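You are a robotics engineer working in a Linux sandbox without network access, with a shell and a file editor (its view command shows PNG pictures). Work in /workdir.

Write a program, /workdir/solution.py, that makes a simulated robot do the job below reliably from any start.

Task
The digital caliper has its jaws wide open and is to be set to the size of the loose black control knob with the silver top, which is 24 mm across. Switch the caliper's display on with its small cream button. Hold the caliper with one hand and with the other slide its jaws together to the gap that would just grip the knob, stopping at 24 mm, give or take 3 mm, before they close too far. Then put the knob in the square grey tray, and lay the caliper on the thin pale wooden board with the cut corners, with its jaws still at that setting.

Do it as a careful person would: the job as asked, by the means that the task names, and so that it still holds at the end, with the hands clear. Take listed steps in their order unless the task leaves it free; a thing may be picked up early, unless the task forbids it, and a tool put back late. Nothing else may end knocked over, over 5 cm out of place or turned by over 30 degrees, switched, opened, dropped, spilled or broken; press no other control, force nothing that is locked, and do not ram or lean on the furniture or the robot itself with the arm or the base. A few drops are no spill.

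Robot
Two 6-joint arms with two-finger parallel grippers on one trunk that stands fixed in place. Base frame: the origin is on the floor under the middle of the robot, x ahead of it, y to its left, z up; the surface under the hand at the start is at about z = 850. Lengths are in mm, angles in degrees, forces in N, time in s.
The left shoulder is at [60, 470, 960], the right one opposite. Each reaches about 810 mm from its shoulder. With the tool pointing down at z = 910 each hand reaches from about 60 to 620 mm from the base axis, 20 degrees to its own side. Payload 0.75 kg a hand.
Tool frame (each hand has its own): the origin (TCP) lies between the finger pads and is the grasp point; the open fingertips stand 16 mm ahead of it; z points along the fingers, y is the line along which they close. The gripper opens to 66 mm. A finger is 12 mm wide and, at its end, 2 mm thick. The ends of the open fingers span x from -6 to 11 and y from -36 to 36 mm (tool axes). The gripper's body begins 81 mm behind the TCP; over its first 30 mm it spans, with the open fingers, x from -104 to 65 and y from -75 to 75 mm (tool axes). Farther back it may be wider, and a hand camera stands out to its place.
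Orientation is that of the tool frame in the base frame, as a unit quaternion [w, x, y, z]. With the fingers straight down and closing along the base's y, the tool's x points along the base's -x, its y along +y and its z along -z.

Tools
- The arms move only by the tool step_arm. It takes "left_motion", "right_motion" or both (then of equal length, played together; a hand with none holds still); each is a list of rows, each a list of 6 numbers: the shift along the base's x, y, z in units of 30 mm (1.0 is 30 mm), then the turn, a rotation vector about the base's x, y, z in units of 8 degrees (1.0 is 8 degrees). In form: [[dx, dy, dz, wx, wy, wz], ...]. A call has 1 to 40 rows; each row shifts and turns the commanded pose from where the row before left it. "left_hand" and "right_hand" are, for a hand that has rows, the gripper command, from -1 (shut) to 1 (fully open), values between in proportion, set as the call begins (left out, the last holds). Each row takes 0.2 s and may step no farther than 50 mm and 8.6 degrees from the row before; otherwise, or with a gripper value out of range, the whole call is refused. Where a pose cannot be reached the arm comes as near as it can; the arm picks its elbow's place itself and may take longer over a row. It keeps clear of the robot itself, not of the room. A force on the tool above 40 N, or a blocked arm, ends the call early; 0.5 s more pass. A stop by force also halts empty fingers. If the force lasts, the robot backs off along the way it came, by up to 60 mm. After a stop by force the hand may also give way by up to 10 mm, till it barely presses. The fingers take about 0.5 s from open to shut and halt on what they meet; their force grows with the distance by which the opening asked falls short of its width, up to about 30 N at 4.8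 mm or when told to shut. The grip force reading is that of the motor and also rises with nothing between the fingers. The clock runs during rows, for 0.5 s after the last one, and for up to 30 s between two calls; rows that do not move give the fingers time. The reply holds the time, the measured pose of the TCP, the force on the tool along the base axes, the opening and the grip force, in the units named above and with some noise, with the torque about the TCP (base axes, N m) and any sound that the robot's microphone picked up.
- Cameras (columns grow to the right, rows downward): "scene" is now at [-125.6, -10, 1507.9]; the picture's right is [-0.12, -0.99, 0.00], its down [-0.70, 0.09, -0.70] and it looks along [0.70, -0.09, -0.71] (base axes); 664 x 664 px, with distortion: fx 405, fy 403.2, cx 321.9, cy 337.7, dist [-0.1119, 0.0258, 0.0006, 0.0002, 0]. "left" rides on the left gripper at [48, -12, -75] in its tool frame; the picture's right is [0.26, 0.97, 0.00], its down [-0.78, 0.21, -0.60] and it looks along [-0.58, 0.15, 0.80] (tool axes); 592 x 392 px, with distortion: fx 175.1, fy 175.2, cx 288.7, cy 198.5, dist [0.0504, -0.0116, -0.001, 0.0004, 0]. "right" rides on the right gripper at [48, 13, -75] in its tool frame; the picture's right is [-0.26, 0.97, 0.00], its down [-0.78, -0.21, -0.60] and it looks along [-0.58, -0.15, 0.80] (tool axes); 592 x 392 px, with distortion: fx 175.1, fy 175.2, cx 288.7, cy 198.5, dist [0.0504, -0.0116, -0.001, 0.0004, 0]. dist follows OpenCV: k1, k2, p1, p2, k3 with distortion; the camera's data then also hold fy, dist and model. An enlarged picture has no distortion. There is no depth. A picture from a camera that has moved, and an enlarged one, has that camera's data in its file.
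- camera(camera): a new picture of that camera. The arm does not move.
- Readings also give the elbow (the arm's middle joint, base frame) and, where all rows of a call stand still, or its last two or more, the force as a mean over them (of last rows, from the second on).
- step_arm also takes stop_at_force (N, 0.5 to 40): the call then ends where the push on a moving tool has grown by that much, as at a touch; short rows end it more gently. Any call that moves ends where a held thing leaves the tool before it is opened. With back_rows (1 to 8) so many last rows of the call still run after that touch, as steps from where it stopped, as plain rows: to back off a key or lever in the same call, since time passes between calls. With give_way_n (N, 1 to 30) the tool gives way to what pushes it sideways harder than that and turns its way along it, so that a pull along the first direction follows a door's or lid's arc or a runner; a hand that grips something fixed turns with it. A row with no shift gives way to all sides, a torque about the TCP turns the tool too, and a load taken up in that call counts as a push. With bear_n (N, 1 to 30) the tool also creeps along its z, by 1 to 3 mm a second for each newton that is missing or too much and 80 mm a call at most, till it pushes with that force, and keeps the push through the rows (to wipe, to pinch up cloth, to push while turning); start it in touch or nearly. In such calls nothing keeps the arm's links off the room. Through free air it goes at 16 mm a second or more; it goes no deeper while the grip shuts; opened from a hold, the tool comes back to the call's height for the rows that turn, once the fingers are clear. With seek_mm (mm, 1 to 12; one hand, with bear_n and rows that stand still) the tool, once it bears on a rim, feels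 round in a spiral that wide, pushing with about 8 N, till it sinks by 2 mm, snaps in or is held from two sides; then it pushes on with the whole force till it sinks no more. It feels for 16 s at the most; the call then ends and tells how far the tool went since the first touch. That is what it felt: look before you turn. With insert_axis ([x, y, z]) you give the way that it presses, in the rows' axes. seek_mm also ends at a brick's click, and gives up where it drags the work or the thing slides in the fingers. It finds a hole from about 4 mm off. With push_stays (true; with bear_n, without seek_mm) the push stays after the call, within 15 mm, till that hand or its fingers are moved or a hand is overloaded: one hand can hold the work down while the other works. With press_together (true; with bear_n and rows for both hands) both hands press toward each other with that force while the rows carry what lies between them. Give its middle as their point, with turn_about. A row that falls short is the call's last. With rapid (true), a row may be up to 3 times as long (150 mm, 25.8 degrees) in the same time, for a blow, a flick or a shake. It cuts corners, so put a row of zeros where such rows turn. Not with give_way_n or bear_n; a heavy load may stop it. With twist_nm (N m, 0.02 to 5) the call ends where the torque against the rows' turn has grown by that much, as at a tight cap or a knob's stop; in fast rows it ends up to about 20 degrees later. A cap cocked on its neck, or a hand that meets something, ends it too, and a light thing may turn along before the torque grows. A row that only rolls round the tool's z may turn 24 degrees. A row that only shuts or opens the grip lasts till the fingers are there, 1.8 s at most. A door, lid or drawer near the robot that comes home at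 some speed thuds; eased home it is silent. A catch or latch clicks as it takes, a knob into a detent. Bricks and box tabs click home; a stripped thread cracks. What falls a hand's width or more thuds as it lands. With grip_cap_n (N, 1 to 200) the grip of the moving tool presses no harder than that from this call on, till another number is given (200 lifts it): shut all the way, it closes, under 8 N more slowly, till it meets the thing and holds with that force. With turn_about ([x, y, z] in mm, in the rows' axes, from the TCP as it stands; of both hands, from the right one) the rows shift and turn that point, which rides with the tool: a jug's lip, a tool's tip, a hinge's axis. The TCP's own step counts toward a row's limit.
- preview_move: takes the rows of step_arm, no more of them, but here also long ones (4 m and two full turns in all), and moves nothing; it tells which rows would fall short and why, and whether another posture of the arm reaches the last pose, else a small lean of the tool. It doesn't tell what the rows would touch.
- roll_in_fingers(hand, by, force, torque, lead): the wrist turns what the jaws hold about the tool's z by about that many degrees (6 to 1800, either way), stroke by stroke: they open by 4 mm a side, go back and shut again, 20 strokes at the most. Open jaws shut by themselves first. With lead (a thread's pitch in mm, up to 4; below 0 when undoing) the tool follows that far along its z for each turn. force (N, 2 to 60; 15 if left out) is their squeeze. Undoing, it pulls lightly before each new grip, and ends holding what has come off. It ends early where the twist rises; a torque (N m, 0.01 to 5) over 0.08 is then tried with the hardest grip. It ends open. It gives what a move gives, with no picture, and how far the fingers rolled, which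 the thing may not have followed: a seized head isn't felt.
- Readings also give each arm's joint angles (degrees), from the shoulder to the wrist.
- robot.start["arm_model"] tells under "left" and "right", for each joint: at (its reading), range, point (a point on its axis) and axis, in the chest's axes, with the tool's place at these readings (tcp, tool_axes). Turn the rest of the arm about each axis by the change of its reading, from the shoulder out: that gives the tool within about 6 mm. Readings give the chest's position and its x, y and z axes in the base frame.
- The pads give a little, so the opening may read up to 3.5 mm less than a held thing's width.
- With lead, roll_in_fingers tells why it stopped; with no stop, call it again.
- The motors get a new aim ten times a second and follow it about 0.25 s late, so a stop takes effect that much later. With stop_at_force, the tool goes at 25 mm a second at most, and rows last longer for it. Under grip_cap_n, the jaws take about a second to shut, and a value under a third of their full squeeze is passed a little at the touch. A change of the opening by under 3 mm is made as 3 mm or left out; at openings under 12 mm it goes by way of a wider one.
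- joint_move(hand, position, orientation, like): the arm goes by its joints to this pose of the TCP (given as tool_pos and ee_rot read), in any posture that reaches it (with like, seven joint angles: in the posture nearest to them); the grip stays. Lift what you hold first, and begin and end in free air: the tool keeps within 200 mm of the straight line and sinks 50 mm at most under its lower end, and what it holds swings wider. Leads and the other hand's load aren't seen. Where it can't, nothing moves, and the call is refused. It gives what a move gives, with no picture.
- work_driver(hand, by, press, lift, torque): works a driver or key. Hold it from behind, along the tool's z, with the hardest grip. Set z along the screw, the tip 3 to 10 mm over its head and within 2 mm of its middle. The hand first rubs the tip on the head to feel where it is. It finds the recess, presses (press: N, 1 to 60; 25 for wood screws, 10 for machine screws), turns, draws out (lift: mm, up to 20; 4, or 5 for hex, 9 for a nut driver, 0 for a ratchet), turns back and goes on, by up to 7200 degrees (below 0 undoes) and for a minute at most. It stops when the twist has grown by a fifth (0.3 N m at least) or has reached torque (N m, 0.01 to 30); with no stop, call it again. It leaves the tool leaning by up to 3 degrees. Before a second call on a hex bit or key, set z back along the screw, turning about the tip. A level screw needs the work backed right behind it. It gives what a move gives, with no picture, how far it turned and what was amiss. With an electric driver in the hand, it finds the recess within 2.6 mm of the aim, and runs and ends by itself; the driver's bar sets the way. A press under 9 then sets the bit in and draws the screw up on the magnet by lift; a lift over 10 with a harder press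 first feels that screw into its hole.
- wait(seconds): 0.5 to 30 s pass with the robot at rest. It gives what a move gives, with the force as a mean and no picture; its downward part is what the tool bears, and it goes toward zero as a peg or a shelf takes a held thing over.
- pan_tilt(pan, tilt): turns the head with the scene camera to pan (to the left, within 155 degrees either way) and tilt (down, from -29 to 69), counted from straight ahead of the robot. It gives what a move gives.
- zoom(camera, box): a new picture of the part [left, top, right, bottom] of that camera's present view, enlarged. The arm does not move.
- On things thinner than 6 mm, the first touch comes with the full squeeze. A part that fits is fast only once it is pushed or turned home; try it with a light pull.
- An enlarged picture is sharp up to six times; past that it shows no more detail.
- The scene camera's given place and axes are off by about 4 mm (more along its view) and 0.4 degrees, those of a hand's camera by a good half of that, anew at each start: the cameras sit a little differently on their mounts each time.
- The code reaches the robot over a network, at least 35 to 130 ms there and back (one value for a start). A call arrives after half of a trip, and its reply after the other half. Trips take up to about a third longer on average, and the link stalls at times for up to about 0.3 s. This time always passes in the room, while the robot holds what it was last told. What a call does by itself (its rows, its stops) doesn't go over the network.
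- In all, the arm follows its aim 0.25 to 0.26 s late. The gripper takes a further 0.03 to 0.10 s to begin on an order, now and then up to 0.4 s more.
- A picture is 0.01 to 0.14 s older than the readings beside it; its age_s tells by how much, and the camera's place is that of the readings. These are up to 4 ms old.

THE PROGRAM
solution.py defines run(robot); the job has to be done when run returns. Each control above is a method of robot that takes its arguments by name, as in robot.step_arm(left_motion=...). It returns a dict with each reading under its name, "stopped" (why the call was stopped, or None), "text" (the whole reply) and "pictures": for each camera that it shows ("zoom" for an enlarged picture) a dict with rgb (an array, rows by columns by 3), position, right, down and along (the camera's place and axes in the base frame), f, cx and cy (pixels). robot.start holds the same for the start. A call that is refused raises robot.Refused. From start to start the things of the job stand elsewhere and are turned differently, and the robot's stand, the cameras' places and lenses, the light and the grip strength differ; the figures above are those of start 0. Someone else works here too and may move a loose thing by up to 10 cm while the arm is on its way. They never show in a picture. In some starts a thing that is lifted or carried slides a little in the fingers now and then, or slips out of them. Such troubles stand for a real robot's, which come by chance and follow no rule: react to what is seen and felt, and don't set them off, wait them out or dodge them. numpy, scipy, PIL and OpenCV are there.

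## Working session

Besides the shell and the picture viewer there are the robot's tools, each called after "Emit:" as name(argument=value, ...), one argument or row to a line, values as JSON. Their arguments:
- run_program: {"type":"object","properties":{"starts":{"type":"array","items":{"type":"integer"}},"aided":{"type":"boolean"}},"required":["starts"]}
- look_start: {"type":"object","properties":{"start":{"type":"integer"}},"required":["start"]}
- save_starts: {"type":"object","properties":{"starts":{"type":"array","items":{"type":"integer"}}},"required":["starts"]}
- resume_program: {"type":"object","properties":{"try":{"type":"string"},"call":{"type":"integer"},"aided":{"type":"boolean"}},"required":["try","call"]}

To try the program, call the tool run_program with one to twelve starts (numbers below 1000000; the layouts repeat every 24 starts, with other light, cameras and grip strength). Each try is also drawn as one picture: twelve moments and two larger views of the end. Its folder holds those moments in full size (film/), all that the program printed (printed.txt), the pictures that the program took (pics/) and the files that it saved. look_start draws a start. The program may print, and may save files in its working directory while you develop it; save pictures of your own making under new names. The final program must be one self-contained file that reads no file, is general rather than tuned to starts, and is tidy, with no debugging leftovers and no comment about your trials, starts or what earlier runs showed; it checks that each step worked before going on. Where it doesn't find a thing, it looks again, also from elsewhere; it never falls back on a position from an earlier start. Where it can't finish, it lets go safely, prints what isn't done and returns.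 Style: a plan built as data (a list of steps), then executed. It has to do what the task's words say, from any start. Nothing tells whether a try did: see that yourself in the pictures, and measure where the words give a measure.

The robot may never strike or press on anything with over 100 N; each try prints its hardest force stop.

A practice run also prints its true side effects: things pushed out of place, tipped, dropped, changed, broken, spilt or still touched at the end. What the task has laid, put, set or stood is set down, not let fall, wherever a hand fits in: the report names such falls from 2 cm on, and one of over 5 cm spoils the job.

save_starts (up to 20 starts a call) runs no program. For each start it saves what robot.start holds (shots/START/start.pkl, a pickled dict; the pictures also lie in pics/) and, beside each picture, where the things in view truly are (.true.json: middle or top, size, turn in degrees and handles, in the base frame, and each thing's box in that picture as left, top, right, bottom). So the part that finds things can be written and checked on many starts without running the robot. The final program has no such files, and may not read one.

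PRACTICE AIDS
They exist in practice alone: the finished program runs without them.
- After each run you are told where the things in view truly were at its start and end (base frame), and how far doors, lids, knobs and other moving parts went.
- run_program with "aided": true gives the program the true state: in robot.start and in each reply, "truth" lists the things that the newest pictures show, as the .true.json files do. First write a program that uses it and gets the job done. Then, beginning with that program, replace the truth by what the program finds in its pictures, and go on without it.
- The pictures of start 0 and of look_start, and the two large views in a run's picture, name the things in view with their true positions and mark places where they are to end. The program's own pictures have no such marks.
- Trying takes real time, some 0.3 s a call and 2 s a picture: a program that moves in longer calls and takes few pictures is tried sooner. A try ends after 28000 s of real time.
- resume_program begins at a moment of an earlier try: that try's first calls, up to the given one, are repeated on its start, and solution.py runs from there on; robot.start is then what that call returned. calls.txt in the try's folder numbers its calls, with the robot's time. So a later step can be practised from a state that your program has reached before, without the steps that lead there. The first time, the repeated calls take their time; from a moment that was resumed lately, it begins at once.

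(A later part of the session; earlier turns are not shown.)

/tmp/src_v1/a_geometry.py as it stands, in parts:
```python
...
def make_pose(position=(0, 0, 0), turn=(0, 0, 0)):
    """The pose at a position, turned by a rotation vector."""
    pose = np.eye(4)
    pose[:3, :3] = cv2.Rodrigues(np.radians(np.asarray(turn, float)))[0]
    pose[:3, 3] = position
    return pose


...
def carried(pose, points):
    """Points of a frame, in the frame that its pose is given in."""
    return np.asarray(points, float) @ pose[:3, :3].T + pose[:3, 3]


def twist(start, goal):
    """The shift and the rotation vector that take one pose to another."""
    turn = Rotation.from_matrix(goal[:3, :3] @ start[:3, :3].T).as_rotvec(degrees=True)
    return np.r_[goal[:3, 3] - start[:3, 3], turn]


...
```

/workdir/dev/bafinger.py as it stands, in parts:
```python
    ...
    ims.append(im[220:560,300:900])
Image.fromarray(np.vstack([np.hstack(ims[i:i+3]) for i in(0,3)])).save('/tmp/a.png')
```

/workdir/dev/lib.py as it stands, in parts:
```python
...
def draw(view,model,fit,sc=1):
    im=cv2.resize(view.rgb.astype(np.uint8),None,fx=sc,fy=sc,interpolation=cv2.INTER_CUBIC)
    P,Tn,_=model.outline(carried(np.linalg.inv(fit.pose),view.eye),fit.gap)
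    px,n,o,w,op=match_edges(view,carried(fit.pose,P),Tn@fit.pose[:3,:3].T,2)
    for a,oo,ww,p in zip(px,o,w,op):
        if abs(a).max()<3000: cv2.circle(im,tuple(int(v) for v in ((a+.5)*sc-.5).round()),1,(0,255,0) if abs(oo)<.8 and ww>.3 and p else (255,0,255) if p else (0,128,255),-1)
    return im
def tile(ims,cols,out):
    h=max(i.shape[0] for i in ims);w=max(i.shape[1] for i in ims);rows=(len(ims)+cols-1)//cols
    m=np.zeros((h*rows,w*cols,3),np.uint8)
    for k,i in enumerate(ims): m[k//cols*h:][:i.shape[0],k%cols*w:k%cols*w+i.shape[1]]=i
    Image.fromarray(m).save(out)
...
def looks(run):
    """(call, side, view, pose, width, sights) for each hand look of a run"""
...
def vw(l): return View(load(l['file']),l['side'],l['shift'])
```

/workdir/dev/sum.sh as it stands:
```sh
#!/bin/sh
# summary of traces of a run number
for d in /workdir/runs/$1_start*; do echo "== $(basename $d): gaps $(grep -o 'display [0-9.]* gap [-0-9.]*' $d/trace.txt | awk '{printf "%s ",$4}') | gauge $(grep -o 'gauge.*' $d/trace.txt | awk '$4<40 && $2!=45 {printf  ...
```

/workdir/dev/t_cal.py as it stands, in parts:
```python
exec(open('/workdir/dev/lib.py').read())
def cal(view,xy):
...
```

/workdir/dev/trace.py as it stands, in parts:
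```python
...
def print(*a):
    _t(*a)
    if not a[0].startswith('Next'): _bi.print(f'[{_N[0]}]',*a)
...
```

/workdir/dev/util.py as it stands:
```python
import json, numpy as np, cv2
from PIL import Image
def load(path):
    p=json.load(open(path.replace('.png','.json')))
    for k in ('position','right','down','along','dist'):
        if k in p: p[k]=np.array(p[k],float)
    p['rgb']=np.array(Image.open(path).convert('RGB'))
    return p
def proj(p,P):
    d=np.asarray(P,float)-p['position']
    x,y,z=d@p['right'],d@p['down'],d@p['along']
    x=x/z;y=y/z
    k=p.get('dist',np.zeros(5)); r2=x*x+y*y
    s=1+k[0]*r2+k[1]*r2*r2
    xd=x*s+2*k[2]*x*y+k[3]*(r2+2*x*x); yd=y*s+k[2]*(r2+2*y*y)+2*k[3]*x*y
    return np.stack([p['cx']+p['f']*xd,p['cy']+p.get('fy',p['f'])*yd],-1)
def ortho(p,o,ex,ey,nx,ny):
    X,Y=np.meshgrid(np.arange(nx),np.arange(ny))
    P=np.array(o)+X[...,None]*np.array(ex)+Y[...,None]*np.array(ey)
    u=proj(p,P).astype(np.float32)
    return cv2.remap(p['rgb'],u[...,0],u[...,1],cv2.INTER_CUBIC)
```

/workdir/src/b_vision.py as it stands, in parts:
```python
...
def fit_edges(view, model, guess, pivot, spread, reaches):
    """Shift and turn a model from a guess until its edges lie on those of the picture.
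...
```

Emit:
run_program(
  starts=[4,5,6,7,9,10,11,12],
  aided=true,
)

```text
start 4: the program ran to its end; ended at 890 s after 495 calls; force stops 0; side effects: none; picture: runs/013_start4/film.png
truly, at the start (base frame, mm): digital caliper middle [397.0, -24.0, 853.0], turned -90.0 degrees; caliper slider middle [409.0, -20.0, 857.0], slid to 70.0 (shut 0.0, open 149.0); spare control knob middle [500.0, 100.0, 857.0], turned -90.0 degrees; grey tray top [548.0, 196.0, 854.0], turned 8.0 degrees; maple cover blank middle [341.0, -304.0, 854.0], turned 147.0 degrees; grey tray middle [548.0, 196.0, 862.0], turned 8.0 degrees; pot nut spanner middle [530.0, 325.0, 851.0], turned -88.0 degrees; soldering jig middle [590.0, 20.0, 864.0], turned -75.0 degrees; white guitar pick middle [578.0, 295.0, 851.0], turned -86.0 degrees
truly, at the end (base frame, mm): caliper power button middle [320.0, -278.0, 872.0], slid to -0.0 (shut 0.0, open 1.0); digital caliper middle [338.0, -321.0, 861.0], turned -64.0 degrees; caliper slider middle [327.0, -272.0, 864.0], slid to 24.6 (shut 0.0, open 149.0); spare control knob middle [545.0, 189.0, 861.0], turned -97.0 degrees; grey tray top [548.0, 195.0, 854.0], turned 8.0 degrees; maple cover blank middle [341.0, -303.0, 854.0], turned 147.0 degrees; spare guitar neck middle [555.0, -453.0, 863.0], turned -90.0 degrees; pot nut spanner middle [530.0, 325.0, 851.0], turned -88.0 degrees; brass wire brush middle [582.0, 519.0, 862.0], turned -98.0 degrees; orange guitar pick middle [578.0, 335.0, 851.0], turned -122.0 degrees; white guitar pick middle [578.0, 295.0, 851.0], turned -86.0 degrees; kitchen scale tare button middle [644.0, -425.0, 869.0], slid to -0.0 (shut 0.0, open 2.0); long fret stone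 middle [625.0, -535.0, 856.0], turned -86.0 degrees; plastic template middle [359.0, 660.0, 731.0], turned -90.0 degrees; yoghurt cup middle [634.0, 594.0, 877.0], turned -160.0 degrees; grey tray middle [548.0, 195.0, 862.0], turned 8.0 degrees
truly, parts that move: caliper slider slides from 0 (shut) to 149 (open) mm: 70 at the start, 24.6 to 70 on the way, 24.6 at the end; kitchen scale tare button slides from 0 (shut) to 2 (open) mm: -0 at the start, -0 to -0 on the way, -0 at the end; caliper power button slides from 0 (shut) to 1 (open) mm: -0 at the start, -0 to 1 on the way, -0 at the end; amplifier volume knob turns from 0 (shut) to 300 (open) degrees: 0 at the start, 0 to 0 on the way, 0 at the end
[165] Beginning again: the board is nowhere to be seen.
[187] Beginning again: the board is nowhere to be seen.
[209] Beginning again: the board is nowhere to be seen.
[231] Beginning again: the board is nowhere to be seen.
[253] Beginning again: the board is nowhere to be seen.
[275] Beginning again: the board is nowhere to be seen.
[297] Beginning again: the board is nowhere to be seen.
[319] Beginning again: the board is nowhere to be seen.
[341] Beginning again: the board is nowhere to be seen.
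[363] Beginning again: the board is nowhere to be seen.
[385] Beginning again: the board is nowhere to be seen.
[407] Beginning again: the board is nowhere to be seen.
[429] Beginning again: the board is nowhere to be seen.
[451] Beginning again: the board is nowhere to be seen.
[473] Beginning again: the board is nowhere to be seen.
[495] Beginning again: the board is nowhere to be seen.
[495] Not done: lay the caliper on the board.
calls 495 real 1229

start 5: the program ran to its end; ended at 270 s after 162 calls; force stops 0; side effects: none; picture: runs/013_start5/film.png
truly, at the start (base frame, mm): digital caliper middle [348.0, 26.0, 853.0], turned -90.0 degrees; caliper slider middle [359.0, 30.0, 857.0], slid to 70.0 (shut 0.0, open 149.0); spare control knob middle [450.0, 150.0, 857.0], turned -90.0 degrees; grey tray top [457.0, 251.0, 854.0], turned 7.0 degrees; maple cover blank middle [327.0, -227.0, 854.0], turned 10.0 degrees; grey tray middle [457.0, 251.0, 862.0], turned 7.0 degrees; soldering jig middle [540.0, 70.0, 864.0], turned -75.0 degrees; pot nut spanner middle [480.0, 375.0, 851.0], turned -88.0 degrees; white guitar pick middle [528.0, 345.0, 851.0], turned -86.0 degrees; orange guitar pick middle [528.0, 385.0, 851.0], turned -122.0 degrees
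truly, at the end (base frame, mm): caliper power button middle [343.0, -199.0, 872.0], slid to -0.0 (shut 0.0, open 1.0); digital caliper middle [323.0, -243.0, 861.0], turned -112.0 degrees; caliper slider middle [352.0, -201.0, 864.0], slid to 23.6 (shut 0.0, open 149.0); spare control knob middle [468.0, 245.0, 861.0], turned -87.0 degrees; grey tray top [457.0, 251.0, 854.0], turned 7.0 degrees; maple cover blank middle [327.0, -227.0, 854.0], turned 10.0 degrees; spare guitar neck middle [505.0, -403.0, 863.0], turned -90.0 degrees; pot nut spanner middle [480.0, 375.0, 851.0], turned -88.0 degrees; orange guitar pick middle [528.0, 385.0, 851.0], turned -122.0 degrees; brass wire brush middle [532.0, 569.0, 862.0], turned -98.0 degrees; white guitar pick middle [528.0, 345.0, 851.0], turned -86.0 degrees; grey tray middle [457.0, 251.0, 862.0], turned 7.0 degrees; long fret stone middle [575.0, -485.0, 856.0], turned -86.0 degrees; kitchen scale tare button middle [594.0, -375.0, 869.0], slid to -0.0 (shut 0.0, open 2.0); green screwdriver middle [568.0, -645.0, 858.0], turned -85.0 degrees; orange screwdriver middle [613.0, -635.0, 858.0], turned -85.0 degrees
truly, parts that move: caliper slider slides from 0 (shut) to 149 (open) mm: 70 at the start, 23.6 to 71.6 on the way, 23.6 at the end; amplifier volume knob turns from 0 (shut) to 300 (open) degrees: 0 at the start, 0 to 0 on the way, 0 at the end; kitchen scale tare button slides from 0 (shut) to 2 (open) mm: -0 at the start, -0 to -0 on the way, -0 at the end; caliper power button slides from 0 (shut) to 1 (open) mm: -0 at the start, -0 to 1 on the way, -0 at the end; filter pointer knob turns from 0 (shut) to 150 (open) degrees: 135 at the start, 135 to 135 on the way, 135 at the end
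[11] Beginning again: the caliper is not where it was.
[162] The job is done.
calls 162 real 325

start 6: the program ran to its end; ended at 325 s after 203 calls; force stops 0; side effects: none; picture: runs/013_start6/film.png
truly, at the start (base frame, mm): digital caliper middle [363.0, 74.0, 853.0], turned 1.0 degrees; caliper slider middle [359.0, 85.0, 857.0], slid to 70.0 (shut 0.0, open 149.0); spare control knob middle [450.0, 140.0, 857.0], turned 152.0 degrees; grey tray top [506.0, 245.0, 854.0], turned 155.0 degrees; maple cover blank middle [372.0, -290.0, 854.0], turned -101.0 degrees; grey tray middle [506.0, 245.0, 862.0], turned 155.0 degrees; soldering jig middle [540.0, 70.0, 864.0], turned -75.0 degrees; pot nut spanner middle [480.0, 375.0, 851.0], turned -88.0 degrees; white guitar pick middle [528.0, 345.0, 851.0], turned -86.0 degrees; orange guitar pick middle [528.0, 385.0, 851.0], turned -122.0 degrees
truly, at the end (base frame, mm): caliper power button middle [379.0, -260.0, 872.0], slid to -0.0 (shut 0.0, open 1.0); digital caliper middle [366.0, -306.0, 861.0], turned -102.0 degrees; caliper slider middle [388.0, -260.0, 864.0], slid to 24.2 (shut 0.0, open 149.0); spare control knob middle [513.0, 243.0, 861.0], turned 149.0 degrees; grey tray top [506.0, 245.0, 854.0], turned 155.0 degrees; maple cover blank middle [378.0, -291.0, 854.0], turned -100.0 degrees; spare guitar neck middle [505.0, -403.0, 863.0], turned -90.0 degrees; pot nut spanner middle [480.0, 375.0, 851.0], turned -88.0 degrees; orange guitar pick middle [528.0, 385.0, 851.0], turned -122.0 degrees; white guitar pick middle [528.0, 345.0, 851.0], turned -86.0 degrees; brass wire brush middle [532.0, 569.0, 862.0], turned -98.0 degrees; long fret stone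 middle [575.0, -485.0, 856.0], turned -86.0 degrees; kitchen scale tare button middle [594.0, -375.0, 869.0], slid to -0.0 (shut 0.0, open 2.0); grey tray middle [506.0, 245.0, 862.0], turned 155.0 degrees; green screwdriver middle [568.0, -645.0, 858.0], turned -85.0 degrees; orange screwdriver middle [613.0, -635.0, 858.0], turned -85.0 degrees
truly, parts that move: caliper slider slides from 0 (shut) to 149 (open) mm: 70 at the start, 24.2 to 73.5 on the way, 24.2 at the end; filter pointer knob turns from 0 (shut) to 150 (open) degrees: 135 at the start, 135 to 135 on the way, 135 at the end; amplifier volume knob turns from 0 (shut) to 300 (open) degrees: 0 at the start, 0 to 0 on the way, 0 at the end; caliper power button slides from 0 (shut) to 1 (open) mm: -0 at the start, -0 to 1 on the way, -0 at the end; kitchen scale tare button slides from 0 (shut) to 2 (open) mm: -0 at the start, -0 to -0 on the way, -0 at the end
[11] Beginning again: the caliper is not where it was.
[203] The job is done.
calls 203 real 400

start 7: the program ran to its end; ended at 242 s after 148 calls; force stops 0; side effects: none; picture: runs/013_start7/film.png
truly, at the start (base frame, mm): digital caliper middle [397.0, -18.0, 853.0], turned -100.0 degrees; caliper slider middle [409.0, -16.0, 857.0], slid to 70.0 (shut 0.0, open 149.0); spare control knob middle [501.0, 80.0, 857.0], turned -32.0 degrees; grey tray top [545.0, 204.0, 854.0], turned 95.0 degrees; maple cover blank middle [347.0, -304.0, 854.0], turned -104.0 degrees; grey tray middle [545.0, 204.0, 862.0], turned 95.0 degrees; soldering jig middle [590.0, 20.0, 864.0], turned -75.0 degrees; pot nut spanner middle [530.0, 325.0, 851.0], turned -88.0 degrees; white guitar pick middle [578.0, 295.0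, 851.0], turned -86.0 degrees
truly, at the end (base frame, mm): caliper power button middle [360.0, -271.0, 872.0], slid to -0.0 (shut 0.0, open 1.0); digital caliper middle [348.0, -318.0, 861.0], turned -101.0 degrees; caliper slider middle [369.0, -271.0, 864.0], slid to 23.1 (shut 0.0, open 149.0); spare control knob middle [556.0, 200.0, 861.0], turned -30.0 degrees; grey tray top [543.0, 202.0, 854.0], turned 95.0 degrees; maple cover blank middle [347.0, -304.0, 854.0], turned -103.0 degrees; spare guitar neck middle [555.0, -453.0, 863.0], turned -90.0 degrees; pot nut spanner middle [530.0, 325.0, 851.0], turned -88.0 degrees; brass wire brush middle [582.0, 519.0, 862.0], turned -98.0 degrees; orange guitar pick middle [578.0, 335.0, 851.0], turned -122.0 degrees; white guitar pick middle [578.0, 295.0, 851.0], turned -86.0 degrees; kitchen scale tare button middle [644.0, -425.0, 869.0], slid to -0.0 (shut 0.0, open 2.0); long fret stone middle [625.0, -535.0, 856.0], turned -86.0 degrees; grey tray middle [543.0, 202.0, 862.0], turned 95.0 degrees; plastic template middle [359.0, 660.0, 731.0], turned -90.0 degrees; yoghurt cup middle [634.0, 594.0, 877.0], turned -160.0 degrees
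truly, parts that move: caliper slider slides from 0 (shut) to 149 (open) mm: 70 at the start, 23.1 to 70 on the way, 23.1 at the end; filter pointer knob turns from 0 (shut) to 150 (open) degrees: 135 at the start, 135 to 135 on the way, 135 at the end; caliper power button slides from 0 (shut) to 1 (open) mm: -0 at the start, -0 to 1 on the way, -0 at the end; amplifier volume knob turns from 0 (shut) to 300 (open) degrees: 0 at the start, 0 to 0 on the way, 0 at the end; kitchen scale tare button slides from 0 (shut) to 2 (open) mm: -0 at the start, -0 to -0 on the way, -0 at the end
[148] The job is done.
calls 148 real 286

start 9: the program ran to its end; ended at 339 s after 148 calls; force stops 0; side effects: none; picture: runs/013_start9/film.png
truly, at the start (base frame, mm): digital caliper middle [397.0, -24.0, 853.0], turned -90.0 degrees; caliper slider middle [409.0, -20.0, 857.0], slid to 70.0 (shut 0.0, open 149.0); spare control knob middle [497.0, 111.0, 857.0], turned 116.0 degrees; grey tray top [598.0, 165.0, 854.0], turned -72.0 degrees; maple cover blank middle [358.0, -245.0, 854.0], turned -111.0 degrees; soldering jig middle [590.0, 20.0, 864.0], turned -75.0 degrees; grey tray middle [598.0, 165.0, 862.0], turned -72.0 degrees; pot nut spanner middle [530.0, 325.0, 851.0], turned -88.0 degrees; white guitar pick middle [578.0, 295.0, 851.0], turned -86.0 degrees
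truly, at the end (base frame, mm): caliper power button middle [400.0, -20.0, 864.0], slid to -0.0 (shut 0.0, open 1.0); digital caliper middle [398.0, -23.0, 853.0], turned -90.0 degrees; caliper slider middle [409.0, -18.0, 857.0], slid to 68.1 (shut 0.0, open 149.0); spare control knob middle [497.0, 111.0, 857.0], turned 116.0 degrees; grey tray top [598.0, 165.0, 854.0], turned -72.0 degrees; maple cover blank middle [358.0, -245.0, 854.0], turned -111.0 degrees; spare guitar neck middle [555.0, -453.0, 863.0], turned -90.0 degrees; pot nut spanner middle [530.0, 325.0, 851.0], turned -88.0 degrees; brass wire brush middle [582.0, 519.0, 862.0], turned -98.0 degrees; orange guitar pick middle [578.0, 335.0, 851.0], turned -122.0 degrees; white guitar pick middle [578.0, 295.0, 851.0], turned -86.0 degrees; kitchen scale tare button middle [644.0, -425.0, 869.0], slid to -0.0 (shut 0.0, open 2.0); long fret stone middle [625.0, -535.0, 856.0], turned -86.0 degrees; plastic template middle [359.0, 660.0, 731.0], turned -90.0 degrees; yoghurt cup middle [634.0, 594.0, 877.0], turned -160.0 degrees; filter pointer knob middle [618.0, 674.0, 894.0], turned to 135.0 degrees (shut 0.0, open 150.0)
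truly, parts that move: caliper slider slides from 0 (shut) to 149 (open) mm: 70 at the start, 68.1 to 70 on the way, 68.1 at the end; filter pointer knob turns from 0 (shut) to 150 (open) degrees: 135 at the start, 135 to 135 on the way, 135 at the end; caliper power button slides from 0 (shut) to 1 (open) mm: -0 at the start, -0 to 1 on the way, -0 at the end; kitchen scale tare button slides from 0 (shut) to 2 (open) mm: -0 at the start, -0 to -0 on the way, -0 at the end
[30] Beginning again: the caliper is not where it was.
[37] Beginning again: the caliper is not where it was.
[44] Beginning again: the caliper is not where it was.
[51] Beginning again: the caliper is not where it was.
[58] Beginning again: the caliper is not where it was.
[65] Beginning again: the caliper is not where it was.
[72] Beginning again: the caliper is not where it was.
[79] Beginning again: the caliper is not where it was.
[86] Beginning again: the caliper is not where it was.
[93] Beginning again: the caliper is not where it was.
[100] Beginning again: the caliper is not where it was.
[107] Beginning again: the caliper is not where it was.
[114] Beginning again: the caliper is not where it was.
[121] Beginning again: the caliper is not where it was.
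[128] Beginning again: the caliper is not where it was.
[135] Beginning again: the caliper is not where it was.
[142] Beginning again: the caliper is not where it was.
[148] Not done: slide the jaws to the knob's size; put the knob in the tray; lay the caliper on the board.
calls 148 real 417

start 10: the program ran to its end; ended at 263 s after 160 calls; force stops 0; side effects: none; picture: runs/013_start10/film.png
truly, at the start (base frame, mm): digital caliper middle [348.0, 26.0, 853.0], turned -90.0 degrees; caliper slider middle [359.0, 30.0, 857.0], slid to 70.0 (shut 0.0, open 149.0); spare control knob middle [450.0, 150.0, 857.0], turned -90.0 degrees; grey tray top [475.0, 244.0, 854.0], turned 156.0 degrees; maple cover blank middle [341.0, -201.0, 854.0], turned 8.0 degrees; grey tray middle [475.0, 244.0, 862.0], turned 156.0 degrees; soldering jig middle [540.0, 70.0, 864.0], turned -75.0 degrees; pot nut spanner middle [480.0, 375.0, 851.0], turned -88.0 degrees; white guitar pick middle [528.0, 345.0, 851.0], turned -85.0 degrees; orange guitar pick middle [528.0, 385.0, 851.0], turned -121.0 degrees; steel bridge plate middle [645.0, 60.0, 857.0], turned -98.0 degrees; amplifier volume knob middle [720.0, 328.0, 1053.0], turned to 0.0 degrees (shut 0.0, open 300.0); silver jack plug middle [708.0, 374.0, 1053.0], turned -90.0 degrees
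truly, at the end (base frame, mm): caliper power button middle [357.0, -174.0, 872.0], slid to -0.0 (shut 0.0, open 1.0); digital caliper middle [327.0, -211.0, 861.0], turned -127.0 degrees; caliper slider middle [365.0, -178.0, 864.0], slid to 24.9 (shut 0.0, open 149.0); spare control knob middle [482.0, 246.0, 861.0], turned -86.0 degrees; grey tray top [475.0, 244.0, 854.0], turned 156.0 degrees; maple cover blank middle [341.0, -201.0, 854.0], turned 8.0 degrees; spare guitar neck middle [505.0, -403.0, 863.0], turned -90.0 degrees; pot nut spanner middle [480.0, 375.0, 851.0], turned -88.0 degrees; orange guitar pick middle [528.0, 385.0, 851.0], turned -121.0 degrees; white guitar pick middle [528.0, 345.0, 851.0], turned -85.0 degrees; brass wire brush middle [532.0, 569.0, 862.0], turned -97.0 degrees; long fret stone middle [575.0, -485.0, 856.0], turned -86.0 degrees; grey tray middle [475.0, 244.0, 862.0], turned 156.0 degrees; kitchen scale tare button middle [594.0, -375.0, 869.0], slid to -0.0 (shut 0.0, open 2.0); green screwdriver middle [568.0, -645.0, 858.0], turned -85.0 degrees; orange screwdriver middle [613.0, -635.0, 858.0], turned -85.0 degrees
truly, parts that move: caliper slider slides from 0 (shut) to 149 (open) mm: 70 at the start, 23.2 to 71.8 on the way, 24.9 at the end; amplifier volume knob turns from 0 (shut) to 300 (open) degrees: 0 at the start, 0 to 0 on the way, 0 at the end; filter pointer knob turns from 0 (shut) to 150 (open) degrees: 135 at the start, 135 to 135 on the way, 135 at the end; caliper power button slides from 0 (shut) to 1 (open) mm: -0 at the start, -0 to 1 on the way, -0 at the end; kitchen scale tare button slides from 0 (shut) to 2 (open) mm: -0 at the start, -0 to -0 on the way, -0 at the end
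[74] Beginning again: the knob is not where it was.
[160] The job is done.
calls 160 real 308

start 11: the program ran to its end; ended at 324 s after 197 calls; force stops 0; side effects: none; picture: runs/013_start11/film.png
truly, at the start (base frame, mm): digital caliper middle [396.0, -11.0, 853.0], turned -109.0 degrees; caliper slider middle [408.0, -11.0, 857.0], slid to 70.0 (shut 0.0, open 149.0); spare control knob middle [502.0, 88.0, 857.0], turned 115.0 degrees; grey tray top [546.0, 190.0, 854.0], turned 8.0 degrees; maple cover blank middle [430.0, -285.0, 854.0], turned -63.0 degrees; grey tray middle [546.0, 190.0, 862.0], turned 8.0 degrees; pot nut spanner middle [530.0, 325.0, 851.0], turned -88.0 degrees; soldering jig middle [590.0, 20.0, 864.0], turned -75.0 degrees; white guitar pick middle [578.0, 295.0, 851.0], turned -86.0 degrees
truly, at the end (base frame, mm): caliper power button middle [423.0, -249.0, 872.0], slid to -0.0 (shut 0.0, open 1.0); digital caliper middle [431.0, -295.0, 861.0], turned -78.0 degrees; caliper slider middle [431.0, -245.0, 864.0], slid to 24.5 (shut 0.0, open 149.0); spare control knob middle [545.0, 196.0, 861.0], turned 119.0 degrees; grey tray top [546.0, 190.0, 854.0], turned 8.0 degrees; maple cover blank middle [430.0, -285.0, 854.0], turned -63.0 degrees; spare guitar neck middle [555.0, -453.0, 863.0], turned -90.0 degrees; pot nut spanner middle [530.0, 325.0, 851.0], turned -88.0 degrees; brass wire brush middle [582.0, 519.0, 862.0], turned -98.0 degrees; orange guitar pick middle [578.0, 335.0, 851.0], turned -122.0 degrees; white guitar pick middle [578.0, 295.0, 851.0], turned -86.0 degrees; kitchen scale tare button middle [644.0, -425.0, 869.0], slid to -0.0 (shut 0.0, open 2.0); long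 fret stone middle [625.0, -535.0, 856.0], turned -86.0 degrees; plastic template middle [359.0, 660.0, 731.0], turned -90.0 degrees; yoghurt cup middle [634.0, 594.0, 877.0], turned -160.0 degrees; grey tray middle [546.0, 190.0, 862.0], turned 8.0 degrees
truly, parts that move: caliper slider slides from 0 (shut) to 149 (open) mm: 70 at the start, 24.4 to 70.4 on the way, 24.5 at the end; filter pointer knob turns from 0 (shut) to 150 (open) degrees: 135 at the start, 135 to 135 on the way, 135 at the end; caliper power button slides from 0 (shut) to 1 (open) mm: -0 at the start, -0 to 1 on the way, -0 at the end; kitchen scale tare button slides from 0 (shut) to 2 (open) mm: -0 at the start, -0 to -0 on the way, -0 at the end; amplifier volume knob turns from 0 (shut) to 300 (open) degrees: 0 at the start, 0 to 0 on the way, 0 at the end
[11] Beginning again: the caliper is not where it was.
[197] The job is done.
calls 197 real 384

start 12: the program ran to its end; ended at 247 s after 149 calls; force stops 0; side effects: none; picture: runs/013_start12/film.png
truly, at the start (base frame, mm): digital caliper middle [347.0, -24.0, 853.0], turned -90.0 degrees; caliper slider middle [359.0, -20.0, 857.0], slid to 70.0 (shut 0.0, open 149.0); spare control knob middle [448.0, 84.0, 857.0], turned 71.0 degrees; grey tray top [453.0, 207.0, 854.0], turned 92.0 degrees; maple cover blank middle [356.0, -300.0, 854.0], turned 1.0 degrees; grey tray middle [453.0, 207.0, 862.0], turned 92.0 degrees; soldering jig middle [540.0, 20.0, 864.0], turned -75.0 degrees; pot nut spanner middle [480.0, 325.0, 851.0], turned -88.0 degrees; white guitar pick middle [528.0, 295.0, 851.0], turned -86.0 degrees; orange guitar pick middle [528.0, 335.0, 851.0], turned -122.0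 degrees
truly, at the end (base frame, mm): caliper power button middle [375.0, -287.0, 872.0], slid to -0.0 (shut 0.0, open 1.0); digital caliper middle [345.0, -323.0, 861.0], turned -128.0 degrees; caliper slider middle [384.0, -291.0, 864.0], slid to 25.0 (shut 0.0, open 149.0); spare control knob middle [462.0, 202.0, 861.0], turned 73.0 degrees; grey tray top [453.0, 207.0, 854.0], turned 92.0 degrees; maple cover blank middle [356.0, -300.0, 854.0], turned 1.0 degrees; spare guitar neck middle [505.0, -453.0, 863.0], turned -90.0 degrees; pot nut spanner middle [480.0, 325.0, 851.0], turned -88.0 degrees; brass wire brush middle [532.0, 519.0, 862.0], turned -98.0 degrees; orange guitar pick middle [528.0, 335.0, 851.0], turned -122.0 degrees; kitchen scale tare button middle [594.0, -425.0, 869.0], slid to -0.0 (shut 0.0, open 2.0); long fret stone middle [575.0, -535.0, 856.0], turned -86.0 degrees; white guitar pick middle [528.0, 295.0, 851.0], turned -86.0 degrees; grey tray middle [453.0, 207.0, 862.0], turned 92.0 degrees; yoghurt cup middle [584.0, 594.0, 877.0], turned -160.0 degrees; green screwdriver middle [568.0, -695.0, 858.0], turned -85.0 degrees
truly, parts that move: caliper slider slides from 0 (shut) to 149 (open) mm: 70 at the start, 24.7 to 70.9 on the way, 25 at the end; caliper power button slides from 0 (shut) to 1 (open) mm: -0 at the start, -0 to 0.4 on the way, -0 at the end; filter pointer knob turns from 0 (shut) to 150 (open) degrees: 135 at the start, 135 to 135 on the way, 135 at the end; amplifier volume knob turns from 0 (shut) to 300 (open) degrees: 0 at the start, 0 to 0 on the way, 0 at the end; kitchen scale tare button slides from 0 (shut) to 2 (open) mm: -0 at the start, -0 to -0 on the way, -0 at the end
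[149] The job is done.
calls 149 real 275
```

```bash
cd /workdir; dev/sum.sh 013; grep -h 'rating board' runs/013_start*/trace.txt | awk '{print $3}' | sort -n | uniq -c | tr '\n' ';'; echo; sed -n '/Next: switch/,/Next: slide/p' runs/013_start12/trace.txt | cut -c1-150;  sed -n '/Next: slide/,/Next: slide/p' runs/013_start9/trace.txt | head -12| cut -c1-150; grep -A12 'Next: lay' runs/013_start4/trace.txt | head -3;  grep 'rating board' runs/013_start4/trace.txt | head -14; ls runs/013_start4/pics | grep -v json | sed -n '30,60p' | tr '\n' ' '
```

```text
== 013_start10: gaps 70.9 72.49 25.09 25.17 25.08 25.78  | gauge 28.0 25.6 24.7  | touch [1.1,-2.1,-0.9] [1.6,0.3,0.8] [0.5,-0.7,6.0] [1.2,0.6,-3.2] 
== 013_start11: gaps 69.89 69.94 70.33 67.52 24.7 24.72 25.12  | gauge 31.5 28.8 26.4 25.0 24.5  | touch [1.0,0.6,0.5] [0.4,2.5,3.4] [-0.1,0.0,1.5] [0.5,0.2,4.4] [0.4,1.2,1.8] 
== 013_start12: gaps 71.11 71.99 25.23 25.25 26.04  | gauge 28.0 24.7  | touch [0.3,-0.5,-0.7] [0.2,0.0,-1.0] [2.0,-1.0,-0.1] [1.8,0.4,3.6] 
== 013_start4: gaps 70.2 68.58 24.89 24.87 25.27 25.22 25.31 25.29 25.26 25.28 25.23 25.25 25.26 25.25 25.25 25.25 25.23 25.26 25.27 25.22  | gauge 29.5 26.7 24.6  | touch [0.9,1.8,-0.7] [0.3,-0.3,-0.8] [1.8,-1.2,8.3] [0.3,1.0,0.7] 
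== 013_start5: gaps 70.67 70.37 71.59 24.91 24.91 24.55  | gauge 28.2 28.0 25.3 24.8  | touch [1.2,-2.3,-2.0] [-0.6,0.5,0.5] [1.7,-0.9,5.6] [1.5,0.8,-3.1] 
== 013_start6: gaps 70.52 70.43 71.36 73.95 24.77 24.76 25.12  | gauge 30.9 28.4 25.9 24.5  | touch [1.2,-0.8,-0.8] [0.5,-1.8,-0.8] [0.7,0.7,0.4] [1.4,-0.9,-0.4] [1.6,1.5,2.6] 
== 013_start7: gaps 70.94 68.34 23.76 23.77 24.04  | gauge 32.1 28.9 27.6 23.4  | touch [0.9,2.2,-0.6] [2.0,0.4,-1.0] [1.2,-1.3,-4.9] [1.2,0.0,1.3] 
== 013_start9: gaps 70.15 68.29 68.28 68.29 68.27 68.28 68.3 68.29 68.29 68.29 68.29 68.28 68.29 68.29 68.29 68.29 68.29 68.28 68.27 68.27  | gauge  | touch [-0.2,2.1,-0.2] 
     29 0.0;     20 0.01;     18 0.02;     55 0.03;      6 0.04;      1 0.08;      7 0.1;     14 0.11;      9 0.12;      1 0.13;     15 0.14;      1 0.15;     16 0.19;      1 0.22;      1 0.36;      1 0.43;      2 0.48;      1 0.5;      2 0.51;      2 0.52;      3 0.55;      1 0.56;      2 0.57;
Next: switch the caliper's display on.
 [6] left move [361.0, -27.0, 975.0] hd 128 err [-4.4, -1.2, -16.0] [1.0, 0.8, -0.0] F [-16.0, 28.0, -8.0] w 66.1
 [7] left move [361.0, -27.0, 930.0] hd 128 err [-1.0, -1.8, 1.0] [-0.1, 0.2, 0.0] F [16.0, -30.0, 4.0] w 66.1
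 [8] left look shift [-0.6, 1.0, 1.0]
    sight caliper moved [-9.5, 8.7, -1.1] tilt [-1.2, 3.9] yaw -90.9 z 3.0 gap 71.1 215 0.92
 [9] left open_to 0 -> 0.0 25.3
 [10] left move [351.0, -18.0, 903.0] hd 128 err [-1.0, 0.9, 1.2] [-0.3, 0.1, -0.1] F [15.0, -27.0, 1.0] w 0.0
 [11] left look shift [-0.6, 1.0, 1.0]
    sight caliper moved [2.3, -0.7, 0.0] tilt [-1.2, 3.8] yaw -90.5 z 3.0 gap 71.1 167 0.89
 [12] left move [353.0, -19.0, 899.0] hd 129 err [1.6, -0.5, -1.8] [0.1, -0.1, 0.1] F [-6.0, 10.0, 1.0] w 0.0
 [13] left look shift [-0.6, 1.0, 1.0]
    sight caliper moved [0.5, -0.1, 0.5] tilt [-1.2, 3.9] yaw -90.6 z 3.6 gap 71.1 170 0.9
 [14] left move [354.0, -19.0, 892.0] hd 129 err [-0.2, 0.5, 2.0] [0.2, 0.2, -0.2] F [6.0, -10.0, 2.0] w 0.0
 [15]   sink [0.0, 0.1, 8.6] F [9.0, -13.0, 3.0] 0.0
 [16]   sink [-0.2, -0.4, 8.4] F [5.0, -8.0, 3.0] 0.0
 [17]   sink [-0.6, -0.0, 6.0] F [9.0, -14.0, 4.0] 0.0
 [18]   sink [-0.3, 0.2, 5.0] F [8.0, -13.0, 4.0] 0.0
 [19]   sink [-0.6, 0.1, 3.7] F [8.0, -12.0, 3.0] 0.0
 [20]   sink [-0.6, 0.1, 3.6] F [-4.0, 4.0, 1.0] 0.0
 [21]   sink [-0.1, -0.5, 3.0] F [6.0, -10.0, 3.0] 0.0
 [22]   sink [-0.2, -0.4, 0.8] F [6.0, -9.0, 4.0] 0.0
 [23]   sink [-0.2, -0.1, -0.3] F [6.0, -11.0, 4.0] 0.0
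 [24]   sink [-0.2, -0.1, -0.5] F [0.0, -2.0, 3.0] 0.0
 [25]   sink [0.3, -0.5, -0.7] F [6.0, -9.0, 6.0] 0.0
 [25] left touched err [0.3, -0.5, -0.7] [-0.6, -0.3, -0.3] F [6.0, -9.0, 6.0]
 [26] left move [354.0, -19.0, 919.0] hd 129 err [-0.8, 1.6, -3.4] [-0.0, 0.2, 0.3] F [-2.0, 3.0, -8.0] w 0.0
 [27] left move [354.0, -18.0, 965.0] hd 129 err [0.9, 0.7, 0.8] [0.1, -0.3, 0.4] F [-16.0, 25.0, -9.0] w 0.0
 [28] left move [304.0, 442.0, 1061.0] hd 180 err [2.2, 3.4, 13.9] [-0.1, -1.3, -0.3] F [3.0, -1.0, -8.0] w 0.0
 [29] left open_to 66 -> 65.5 0.1
    rating caliper 0.41 [370.0, 10.0]
 [31] found caliper [372.0, 8.8] -92 scene
    gauge 45.0 -> 73.0
    display 0.64 gap 71.99 support 0.88 z 2.8 tilt [0.3, 0.2]
Next: slide the jaws to the knob's size.
Next: slide the jaws to the knob's size.
 [28] right move [409.0, -119.0, 963.0] hd -90 err [-9.7, -3.6, -19.0] [-2.4, 3.2, 0.4] F [-13.0, -9.0, -2.0] w 66.0
 [29] right move [409.0, -119.0, 918.0] hd -90 err [-0.4, 0.6, 0.8] [-0.3, -0.2, -0.0] F [2.0, 2.0, 6.0] w 66.0
 [30] right look shift [0.2, -1.6, -0.6]
Beginning again: the caliper is not where it was.
 [31] right move [409.0, -119.0, 969.0] hd -90 err [-0.2, 1.9, 2.2] [0.5, -0.2, 0.6] F [-2.0, 1.0, -10.0] w 66.0
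 [32] right move [304.0, -442.0, 1061.0] hd 180 err [1.8, -0.0, 4.9] [1.1, -2.4, -0.1] F [1.0, -2.0, -9.0] w 66.0
    rating caliper 0.42 [412.0, 18.0]
 [34] found caliper [413.8, 17.5] -90 scene
    gauge 45.0 -> 68.5
    display 0.62 gap 68.28 support 0.9 z 4.9 tilt [0.3, 0.4]
Next: slide the jaws to the knob's size.
Next: lay the caliper on the board.
 [113] right move [408.0, 17.0, 961.0] hd -89 err [-7.6, 2.4, -18.9] [-1.7, 2.2, 0.3] F [-18.0, -23.0, -6.0] w 66.0
 [114] right move [408.0, 17.0, 916.0] hd -89 err [-1.2, 0.9, 1.6] [-0.0, -0.1, -0.0] F [19.0, 24.0, 1.0] w 66.0
    rating board 0.52 [341.0, -308.0]
    rating board 0.11 [294.0, -234.0]
    rating board 0.19 [292.0, -26.0]
    rating board 0.15 [317.0, 97.0]
    rating board 0.11 [293.0, -439.0]
    rating board 0.03 [414.0, 140.0]
    rating board 0.01 [288.0, 361.0]
    rating board 0.03 [404.0, 117.0]
    rating board 0.01 [380.0, -37.0]
    rating board 0.03 [428.0, -197.0]
    rating board 0.03 [428.0, -195.0]
    rating board 0.02 [524.0, -111.0]
    rating board 0.0 [572.0, -203.0]
    rating board 0.11 [294.0, -234.0]
135_zoom.png 139_right.png 143_right.png 172_scene.png 173_zoom.png 174_zoom.png 175_zoom.png 176_zoom.png 177_zoom.png 178_zoom.png 179_zoom.png 182_left.png 183_zoom.png 184_zoom.png 185_zoom.png 186_zoom.png 190_right.png 191_zoom.png 192_zoom.png 193_zoom.png 194_zoom.png 196_scene.png 197_zoom.png 198_zoom.png 199_zoom.png 200_zoom.png 201_zoom.png 202_zoom.png 203_zoom.png 206_left.png 207_zoom.png 
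```

```bash
cd /workdir; cat > /tmp/v1.py <<'E'
exec(open('/workdir/dev/lib.py').read())
ims=[]
l=[l for l in looks('runs/013_start9') if l['call']==30][0]
s=l['sights'][0]; v=vw(l); g=Fit(s[1],s[2])
ims.append(draw(v,CALIPER_MODEL,g,1))
fs=[]
for x,y in product((-21,-14,-7,0,7,14,21),repeat=2):
    f=fit_edges(v,CALIPER_MODEL,replace(g,pose=make_pose((x,y,0))@g.pose),s[5],(6,3,.5),(10,7,5,3,2)); fs.append((f.matched,x,y,round(f.support,2),(carried(f.pose,s[5])-carried(g.pose,s[5])).round(1),f))
fs.sort(key=lambda a:-a[0])
for a in fs[:8]: print(a[:5])
ims.append(draw(v,CALIPER_MODEL,fs[0][5],1))
for n in ('172_scene','176_zoom'): ims.append(np.array(Image.open(f'runs/013_start4/pics/{n}.png').convert('RGB')))
tile(ims,2,'/tmp/a.png')
E
python3 /tmp/v1.py
```

```text
(54, -21, 7, np.float64(0.19), array([-19.7,   8.6,   0.5]))
(54, -21, 14, np.float64(0.19), array([-20.2,  13.5,  -0.7]))
(49, -21, 0, np.float64(0.17), array([-18.7,  -0.4,  -1. ]))
(47, -21, 21, np.float64(0.16), array([-22.5,  22.4,   1. ]))
(45, -14, -14, np.float64(0.15), array([-15.7, -13.6,   0.8]))
(45, 21, -7, np.float64(0.15), array([22. , -6. ,  2.5]))
(44, -14, 7, np.float64(0.15), array([-15.7,   7.2,  -0.9]))
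(44, -14, 21, np.float64(0.15), array([-17.2,  18.9,   0.1]))
```

View /tmp/a.png

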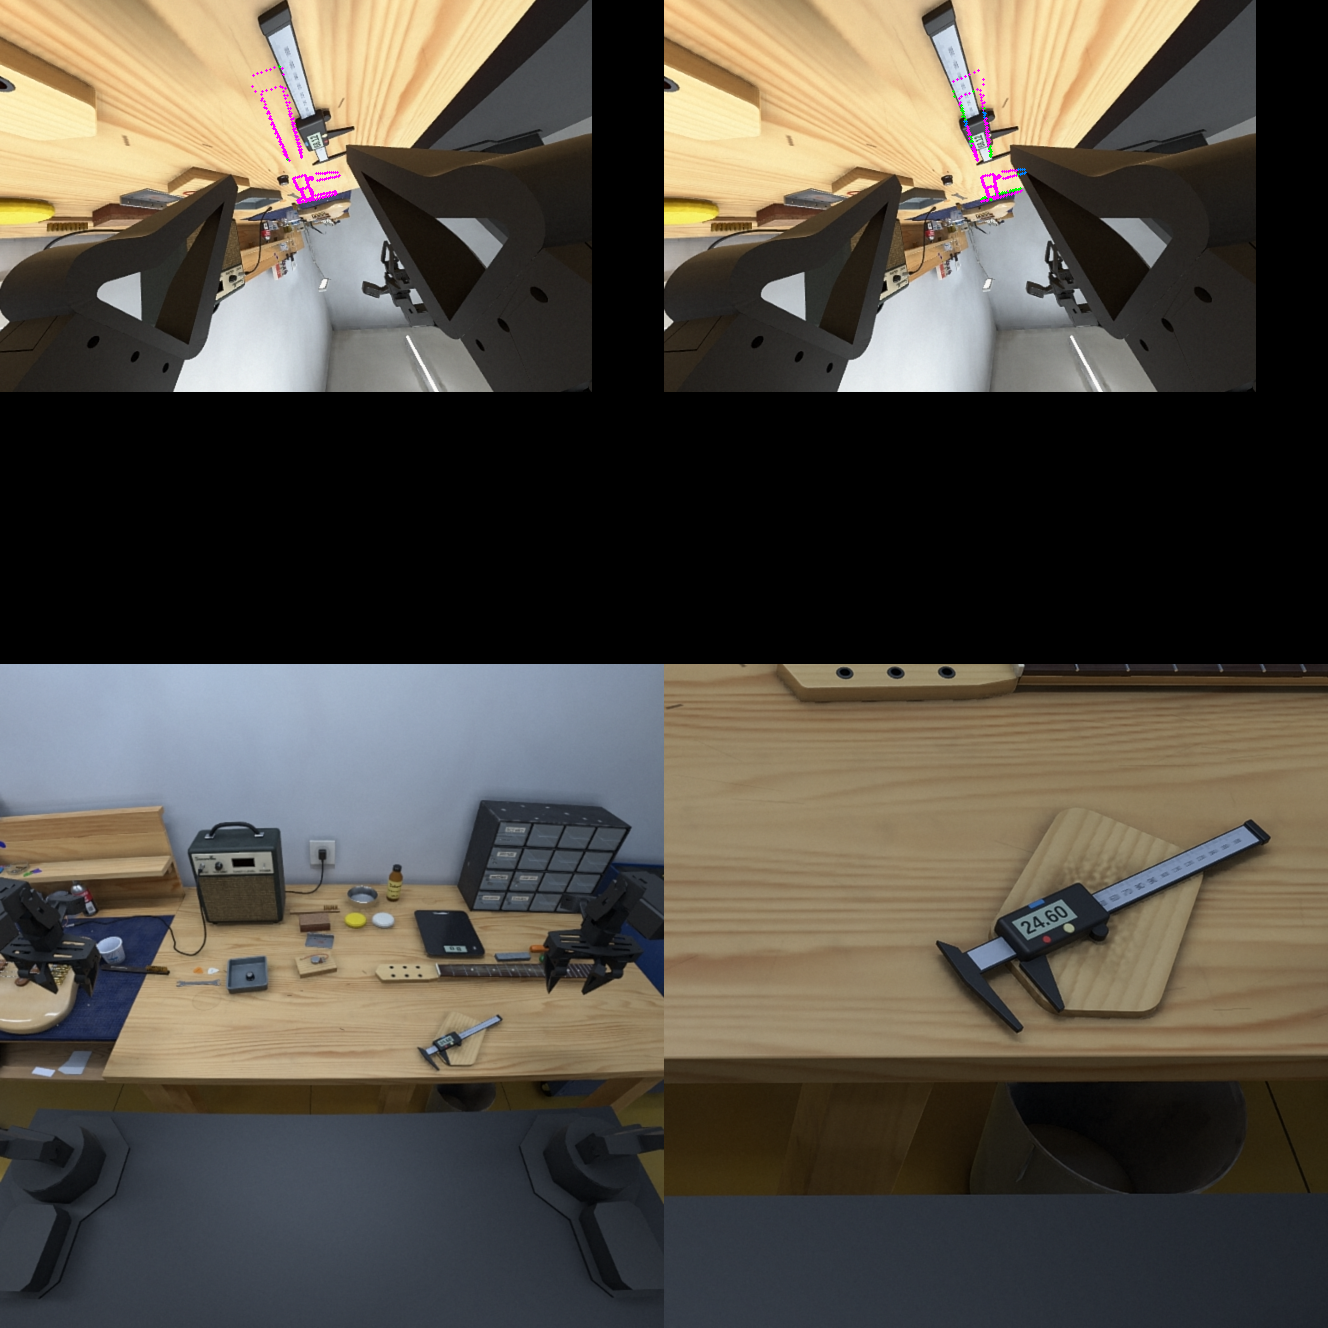

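```bash
cd /workdir; cat > /tmp/v1.py <<'E'
exec(open('/workdir/dev/lib.py').read())
l=[l for l in looks('runs/013_start9') if l['call']==30][0]
s=l['sights'][0]; v=vw(l); g=Fit(s[1],s[2])
fs=[]; t=time.time()
for a,b in product(range(-16,17,4),repeat=2):
    R=make_pose(v.eye,a*v.axes[0]+b*v.axes[1])@make_pose(-v.eye)
    f=fit_edges(v,CALIPER_MODEL,replace(g,pose=R@g.pose),s[5],(6,3,.5),(10,7,5,3,2)); fs.append((f.matched,a,b,round(f.support,2),(carried(f.pose,s[5])-carried(g.pose,s[5])).round(1),twist(g.pose,f.pose)[3:].round(1),f))
print(time.time()-t)
fs.sort(key=lambda a:-a[0])
for a in fs[:8]: print(a[:6])
f=fs[0][-1]
for k in range(3):
    f=fit_edges(v,CALIPER_MODEL,f,s[5],(6,3,.5),(10,7,5,3,2)); print(f.matched,f.support,(carried(f.pose,s[5])-carried(g.pose,s[5])).round(1),twist(g.pose,f.pose)[3:].round(1))
tile([draw(v,CALIPER_MODEL,f,2)[:500,400:900]],1,'/tmp/a.png')
for run in sorted(glob.glob('runs/01[03]_*')):
    out=[]
    for l in looks(run):
        if l['width']>63 and l['sights'] and l['sights'][0][3] is not None and l['sights'][0][0]=='caliper':
            s=l['sights'][0]
            out.append(f"{l['side'][0]} {(carried(s[3],s[5])-carried(s[1],s[5])).round(0).astype(int).tolist()} {twist(s[1],s[3])[3:].round(0).astype(int).tolist()}".replace(', ',','))
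    print(run[5:],' | '.join(out[:4]))
E
python3 /tmp/v1.py; grep -B3 -A3 'sight' runs/013_start9/trace.txt | head -24 | cut -c1-140
```

```text
1.1189579963684082
(261, 12, 4, np.float64(0.88), array([-12.2,  -9.8, -24.6]), array([-9.1, -1.4,  7.5]))
(129, 16, 4, np.float64(0.46), array([ -9.8, -19.1, -20. ]), array([-15.5,   3.6,   6.2]))
(106, 12, 0, np.float64(0.36), array([  2.5, -18.8, -15.5]), array([-9.8, -0.8,  7. ]))
(95, 16, 0, np.float64(0.34), array([-11. , -19.8, -17.7]), array([-16.1,   2.3,   4.5]))
(83, 12, 8, np.float64(0.3), array([-24.2, -17.2, -15.6]), array([-11.6,   5.3,   7. ]))
(78, 16, 8, np.float64(0.29), array([-23.4, -21.3, -17.2]), array([-10.9,   6.1,   7. ]))
(70, -16, -12, np.float64(0.27), array([33.4,  7.4, 22.1]), array([ 12.2,  -7.1, -11.9]))
(68, -8, 4, np.float64(0.23), array([-5.5, 14.3, 18.9]), array([ 6.2, -1.4,  1. ]))
269 0.9087837837837838 [-12.3  -9.3 -25.5] [-8.8 -1.8  7.4]
263 0.8885135135135135 [-12.3  -9.4 -25.3] [-8.8 -1.8  7.5]
269 0.9087837837837838 [-12.3  -9.4 -25.4] [-8.8 -1.9  7.4]
010_start1 l [3,7,2] [-1,5,4] | r [5,-5,4] [1,2,-1] | l [7,4,6] [-2,5,3] | r [5,-9,3] [0,2,-1]
010_start14 r [-2,-12,1] [-3,2,3] | r [-2,-12,0] [-3,2,3] | r [-3,-11,-1] [-3,1,3] | r [-4,-8,-1] [-1,1,4]
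010_start2 r [-7,6,2] [2,0,-1] | r [-3,2,8] [1,0,-3] | l [-4,4,4] [0,3,2] | r [-5,5,5] [2,0,-2]
010_start3 r [-4,-2,-4] [-4,-3,3] | r [-14,-9,-7] [-3,-2,5] | l [-8,7,-7] [3,0,-1] | r [-8,-2,-4] [-4,-3,3]
010_start6 l [4,1,-3] [1,-1,-7] | l [4,1,-3] [1,-1,-7] | l [4,3,-3] [2,0,-6] | r [4,5,8] [3,-1,0]
010_start8 l [-3,-4,1] [0,2,-1] | r [0,-3,-6] [0,-1,-1] | l [3,-4,-2] [-1,1,0] | l [-1,-6,2] [0,1,-1]
013_start10 l [-4,-6,-2] [-2,1,0] | r [-3,-7,-5] [-1,2,0] | l [3,-4,0] [-2,0,2] | r [-1,-11,-5] [-3,1,-1]
013_start11 r [-1,-3,0] [1,2,-1] | r [-1,-2,-1] [0,2,-2] | r [0,-2,0] [0,2,-2] | r [2,1,1] [1,2,-2]
013_start12 l [-10,9,-1] [-1,4,-1] | r [-6,3,6] [3,3,-6] | l [-4,6,3] [-1,3,1] | r [-10,4,5] [3,3,-6]
013_start4 r [1,8,2] [1,0,4] | r [8,2,3] [1,-3,1] | l [5,6,11] [-4,3,4] | r [4,7,4] [2,-2,3]
013_start5 l [-11,1,-1] [-3,1,5] | l [-11,0,-1] [-3,1,5] | r [-2,8,-7] [-1,-3,1] | l [-2,7,3] [-1,2,7]
013_start6 l [5,1,-5] [1,-1,-7] | l [7,1,-5] [1,-1,-7] | l [6,3,-5] [2,0,-6] | r [6,6,6] [3,-1,0]
013_start7 r [-9,-3,-1] [-1,2,-3] | r [-8,-1,1] [0,3,-2] | l [-7,2,-7] [2,-2,-2] | r [-8,-3,-2] [-1,2,-3]
013_start9 r [12,-14,-13] [-8,-6,3]
 [6] right move [402.0, -13.0, 976.0] hd -122 err [-7.2, 3.8, -15.4] [-1.4, 0.8, 0.1] F [-13.0, -18.0, -5.0] w 66.0
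 [7] right move [402.0, -13.0, 931.0] hd -122 err [-0.7, 0.2, 3.0] [0.2, 0.1, 0.2] F [15.0, 20.0, 3.0] w 66.0
 [8] right look shift [-0.4, -1.2, -0.7]
    sight caliper moved [11.6, -14.0, -13.0] tilt [-7.5, -5.9] yaw -87.6 z -7.3 gap 70.1 207 0.71
 [9] right open_to 0 -> 0.0 22.9
 [10] right move [413.0, -27.0, 892.0] hd -119 err [0.0, -0.7, -0.9] [0.1, -0.1, 0.0] F [3.0, 4.0, 6.0] w 0.0
 [11] right look shift [-0.4, -1.2, -0.7]
    sight caliper moved [-2.9, 8.7, 0.3] tilt [-8.2, -6.3] yaw -87.3 z -6.9 gap 70.0 150 0.92
 [12] right move [410.0, -18.0, 889.0] hd -118 err [-0.1, -0.4, -1.3] [-0.1, -0.1, 0.0] F [-14.0, -23.0, -3.0] w 0.0
 [13] right look shift [-0.4, -1.2, -0.7]
    sight caliper moved [0.1, 1.1, 2.1] tilt [-7.9, -6.6] yaw -87.4 z -4.7 gap 69.9 134 0.92
 [14] right move [410.0, -17.0, 883.0] hd -118 err [0.4, -0.1, -0.3] [-0.0, 0.1, 0.2] F [0.0, -1.0, 5.0] w 0.0
 [15]   sink [-0.0, -0.4, 3.9] F [4.0, 5.0, 6.0] 0.0
 [16]   sink [-0.1, -0.3, 3.6] F [1.0, 0.0, 5.0] 0.0
```

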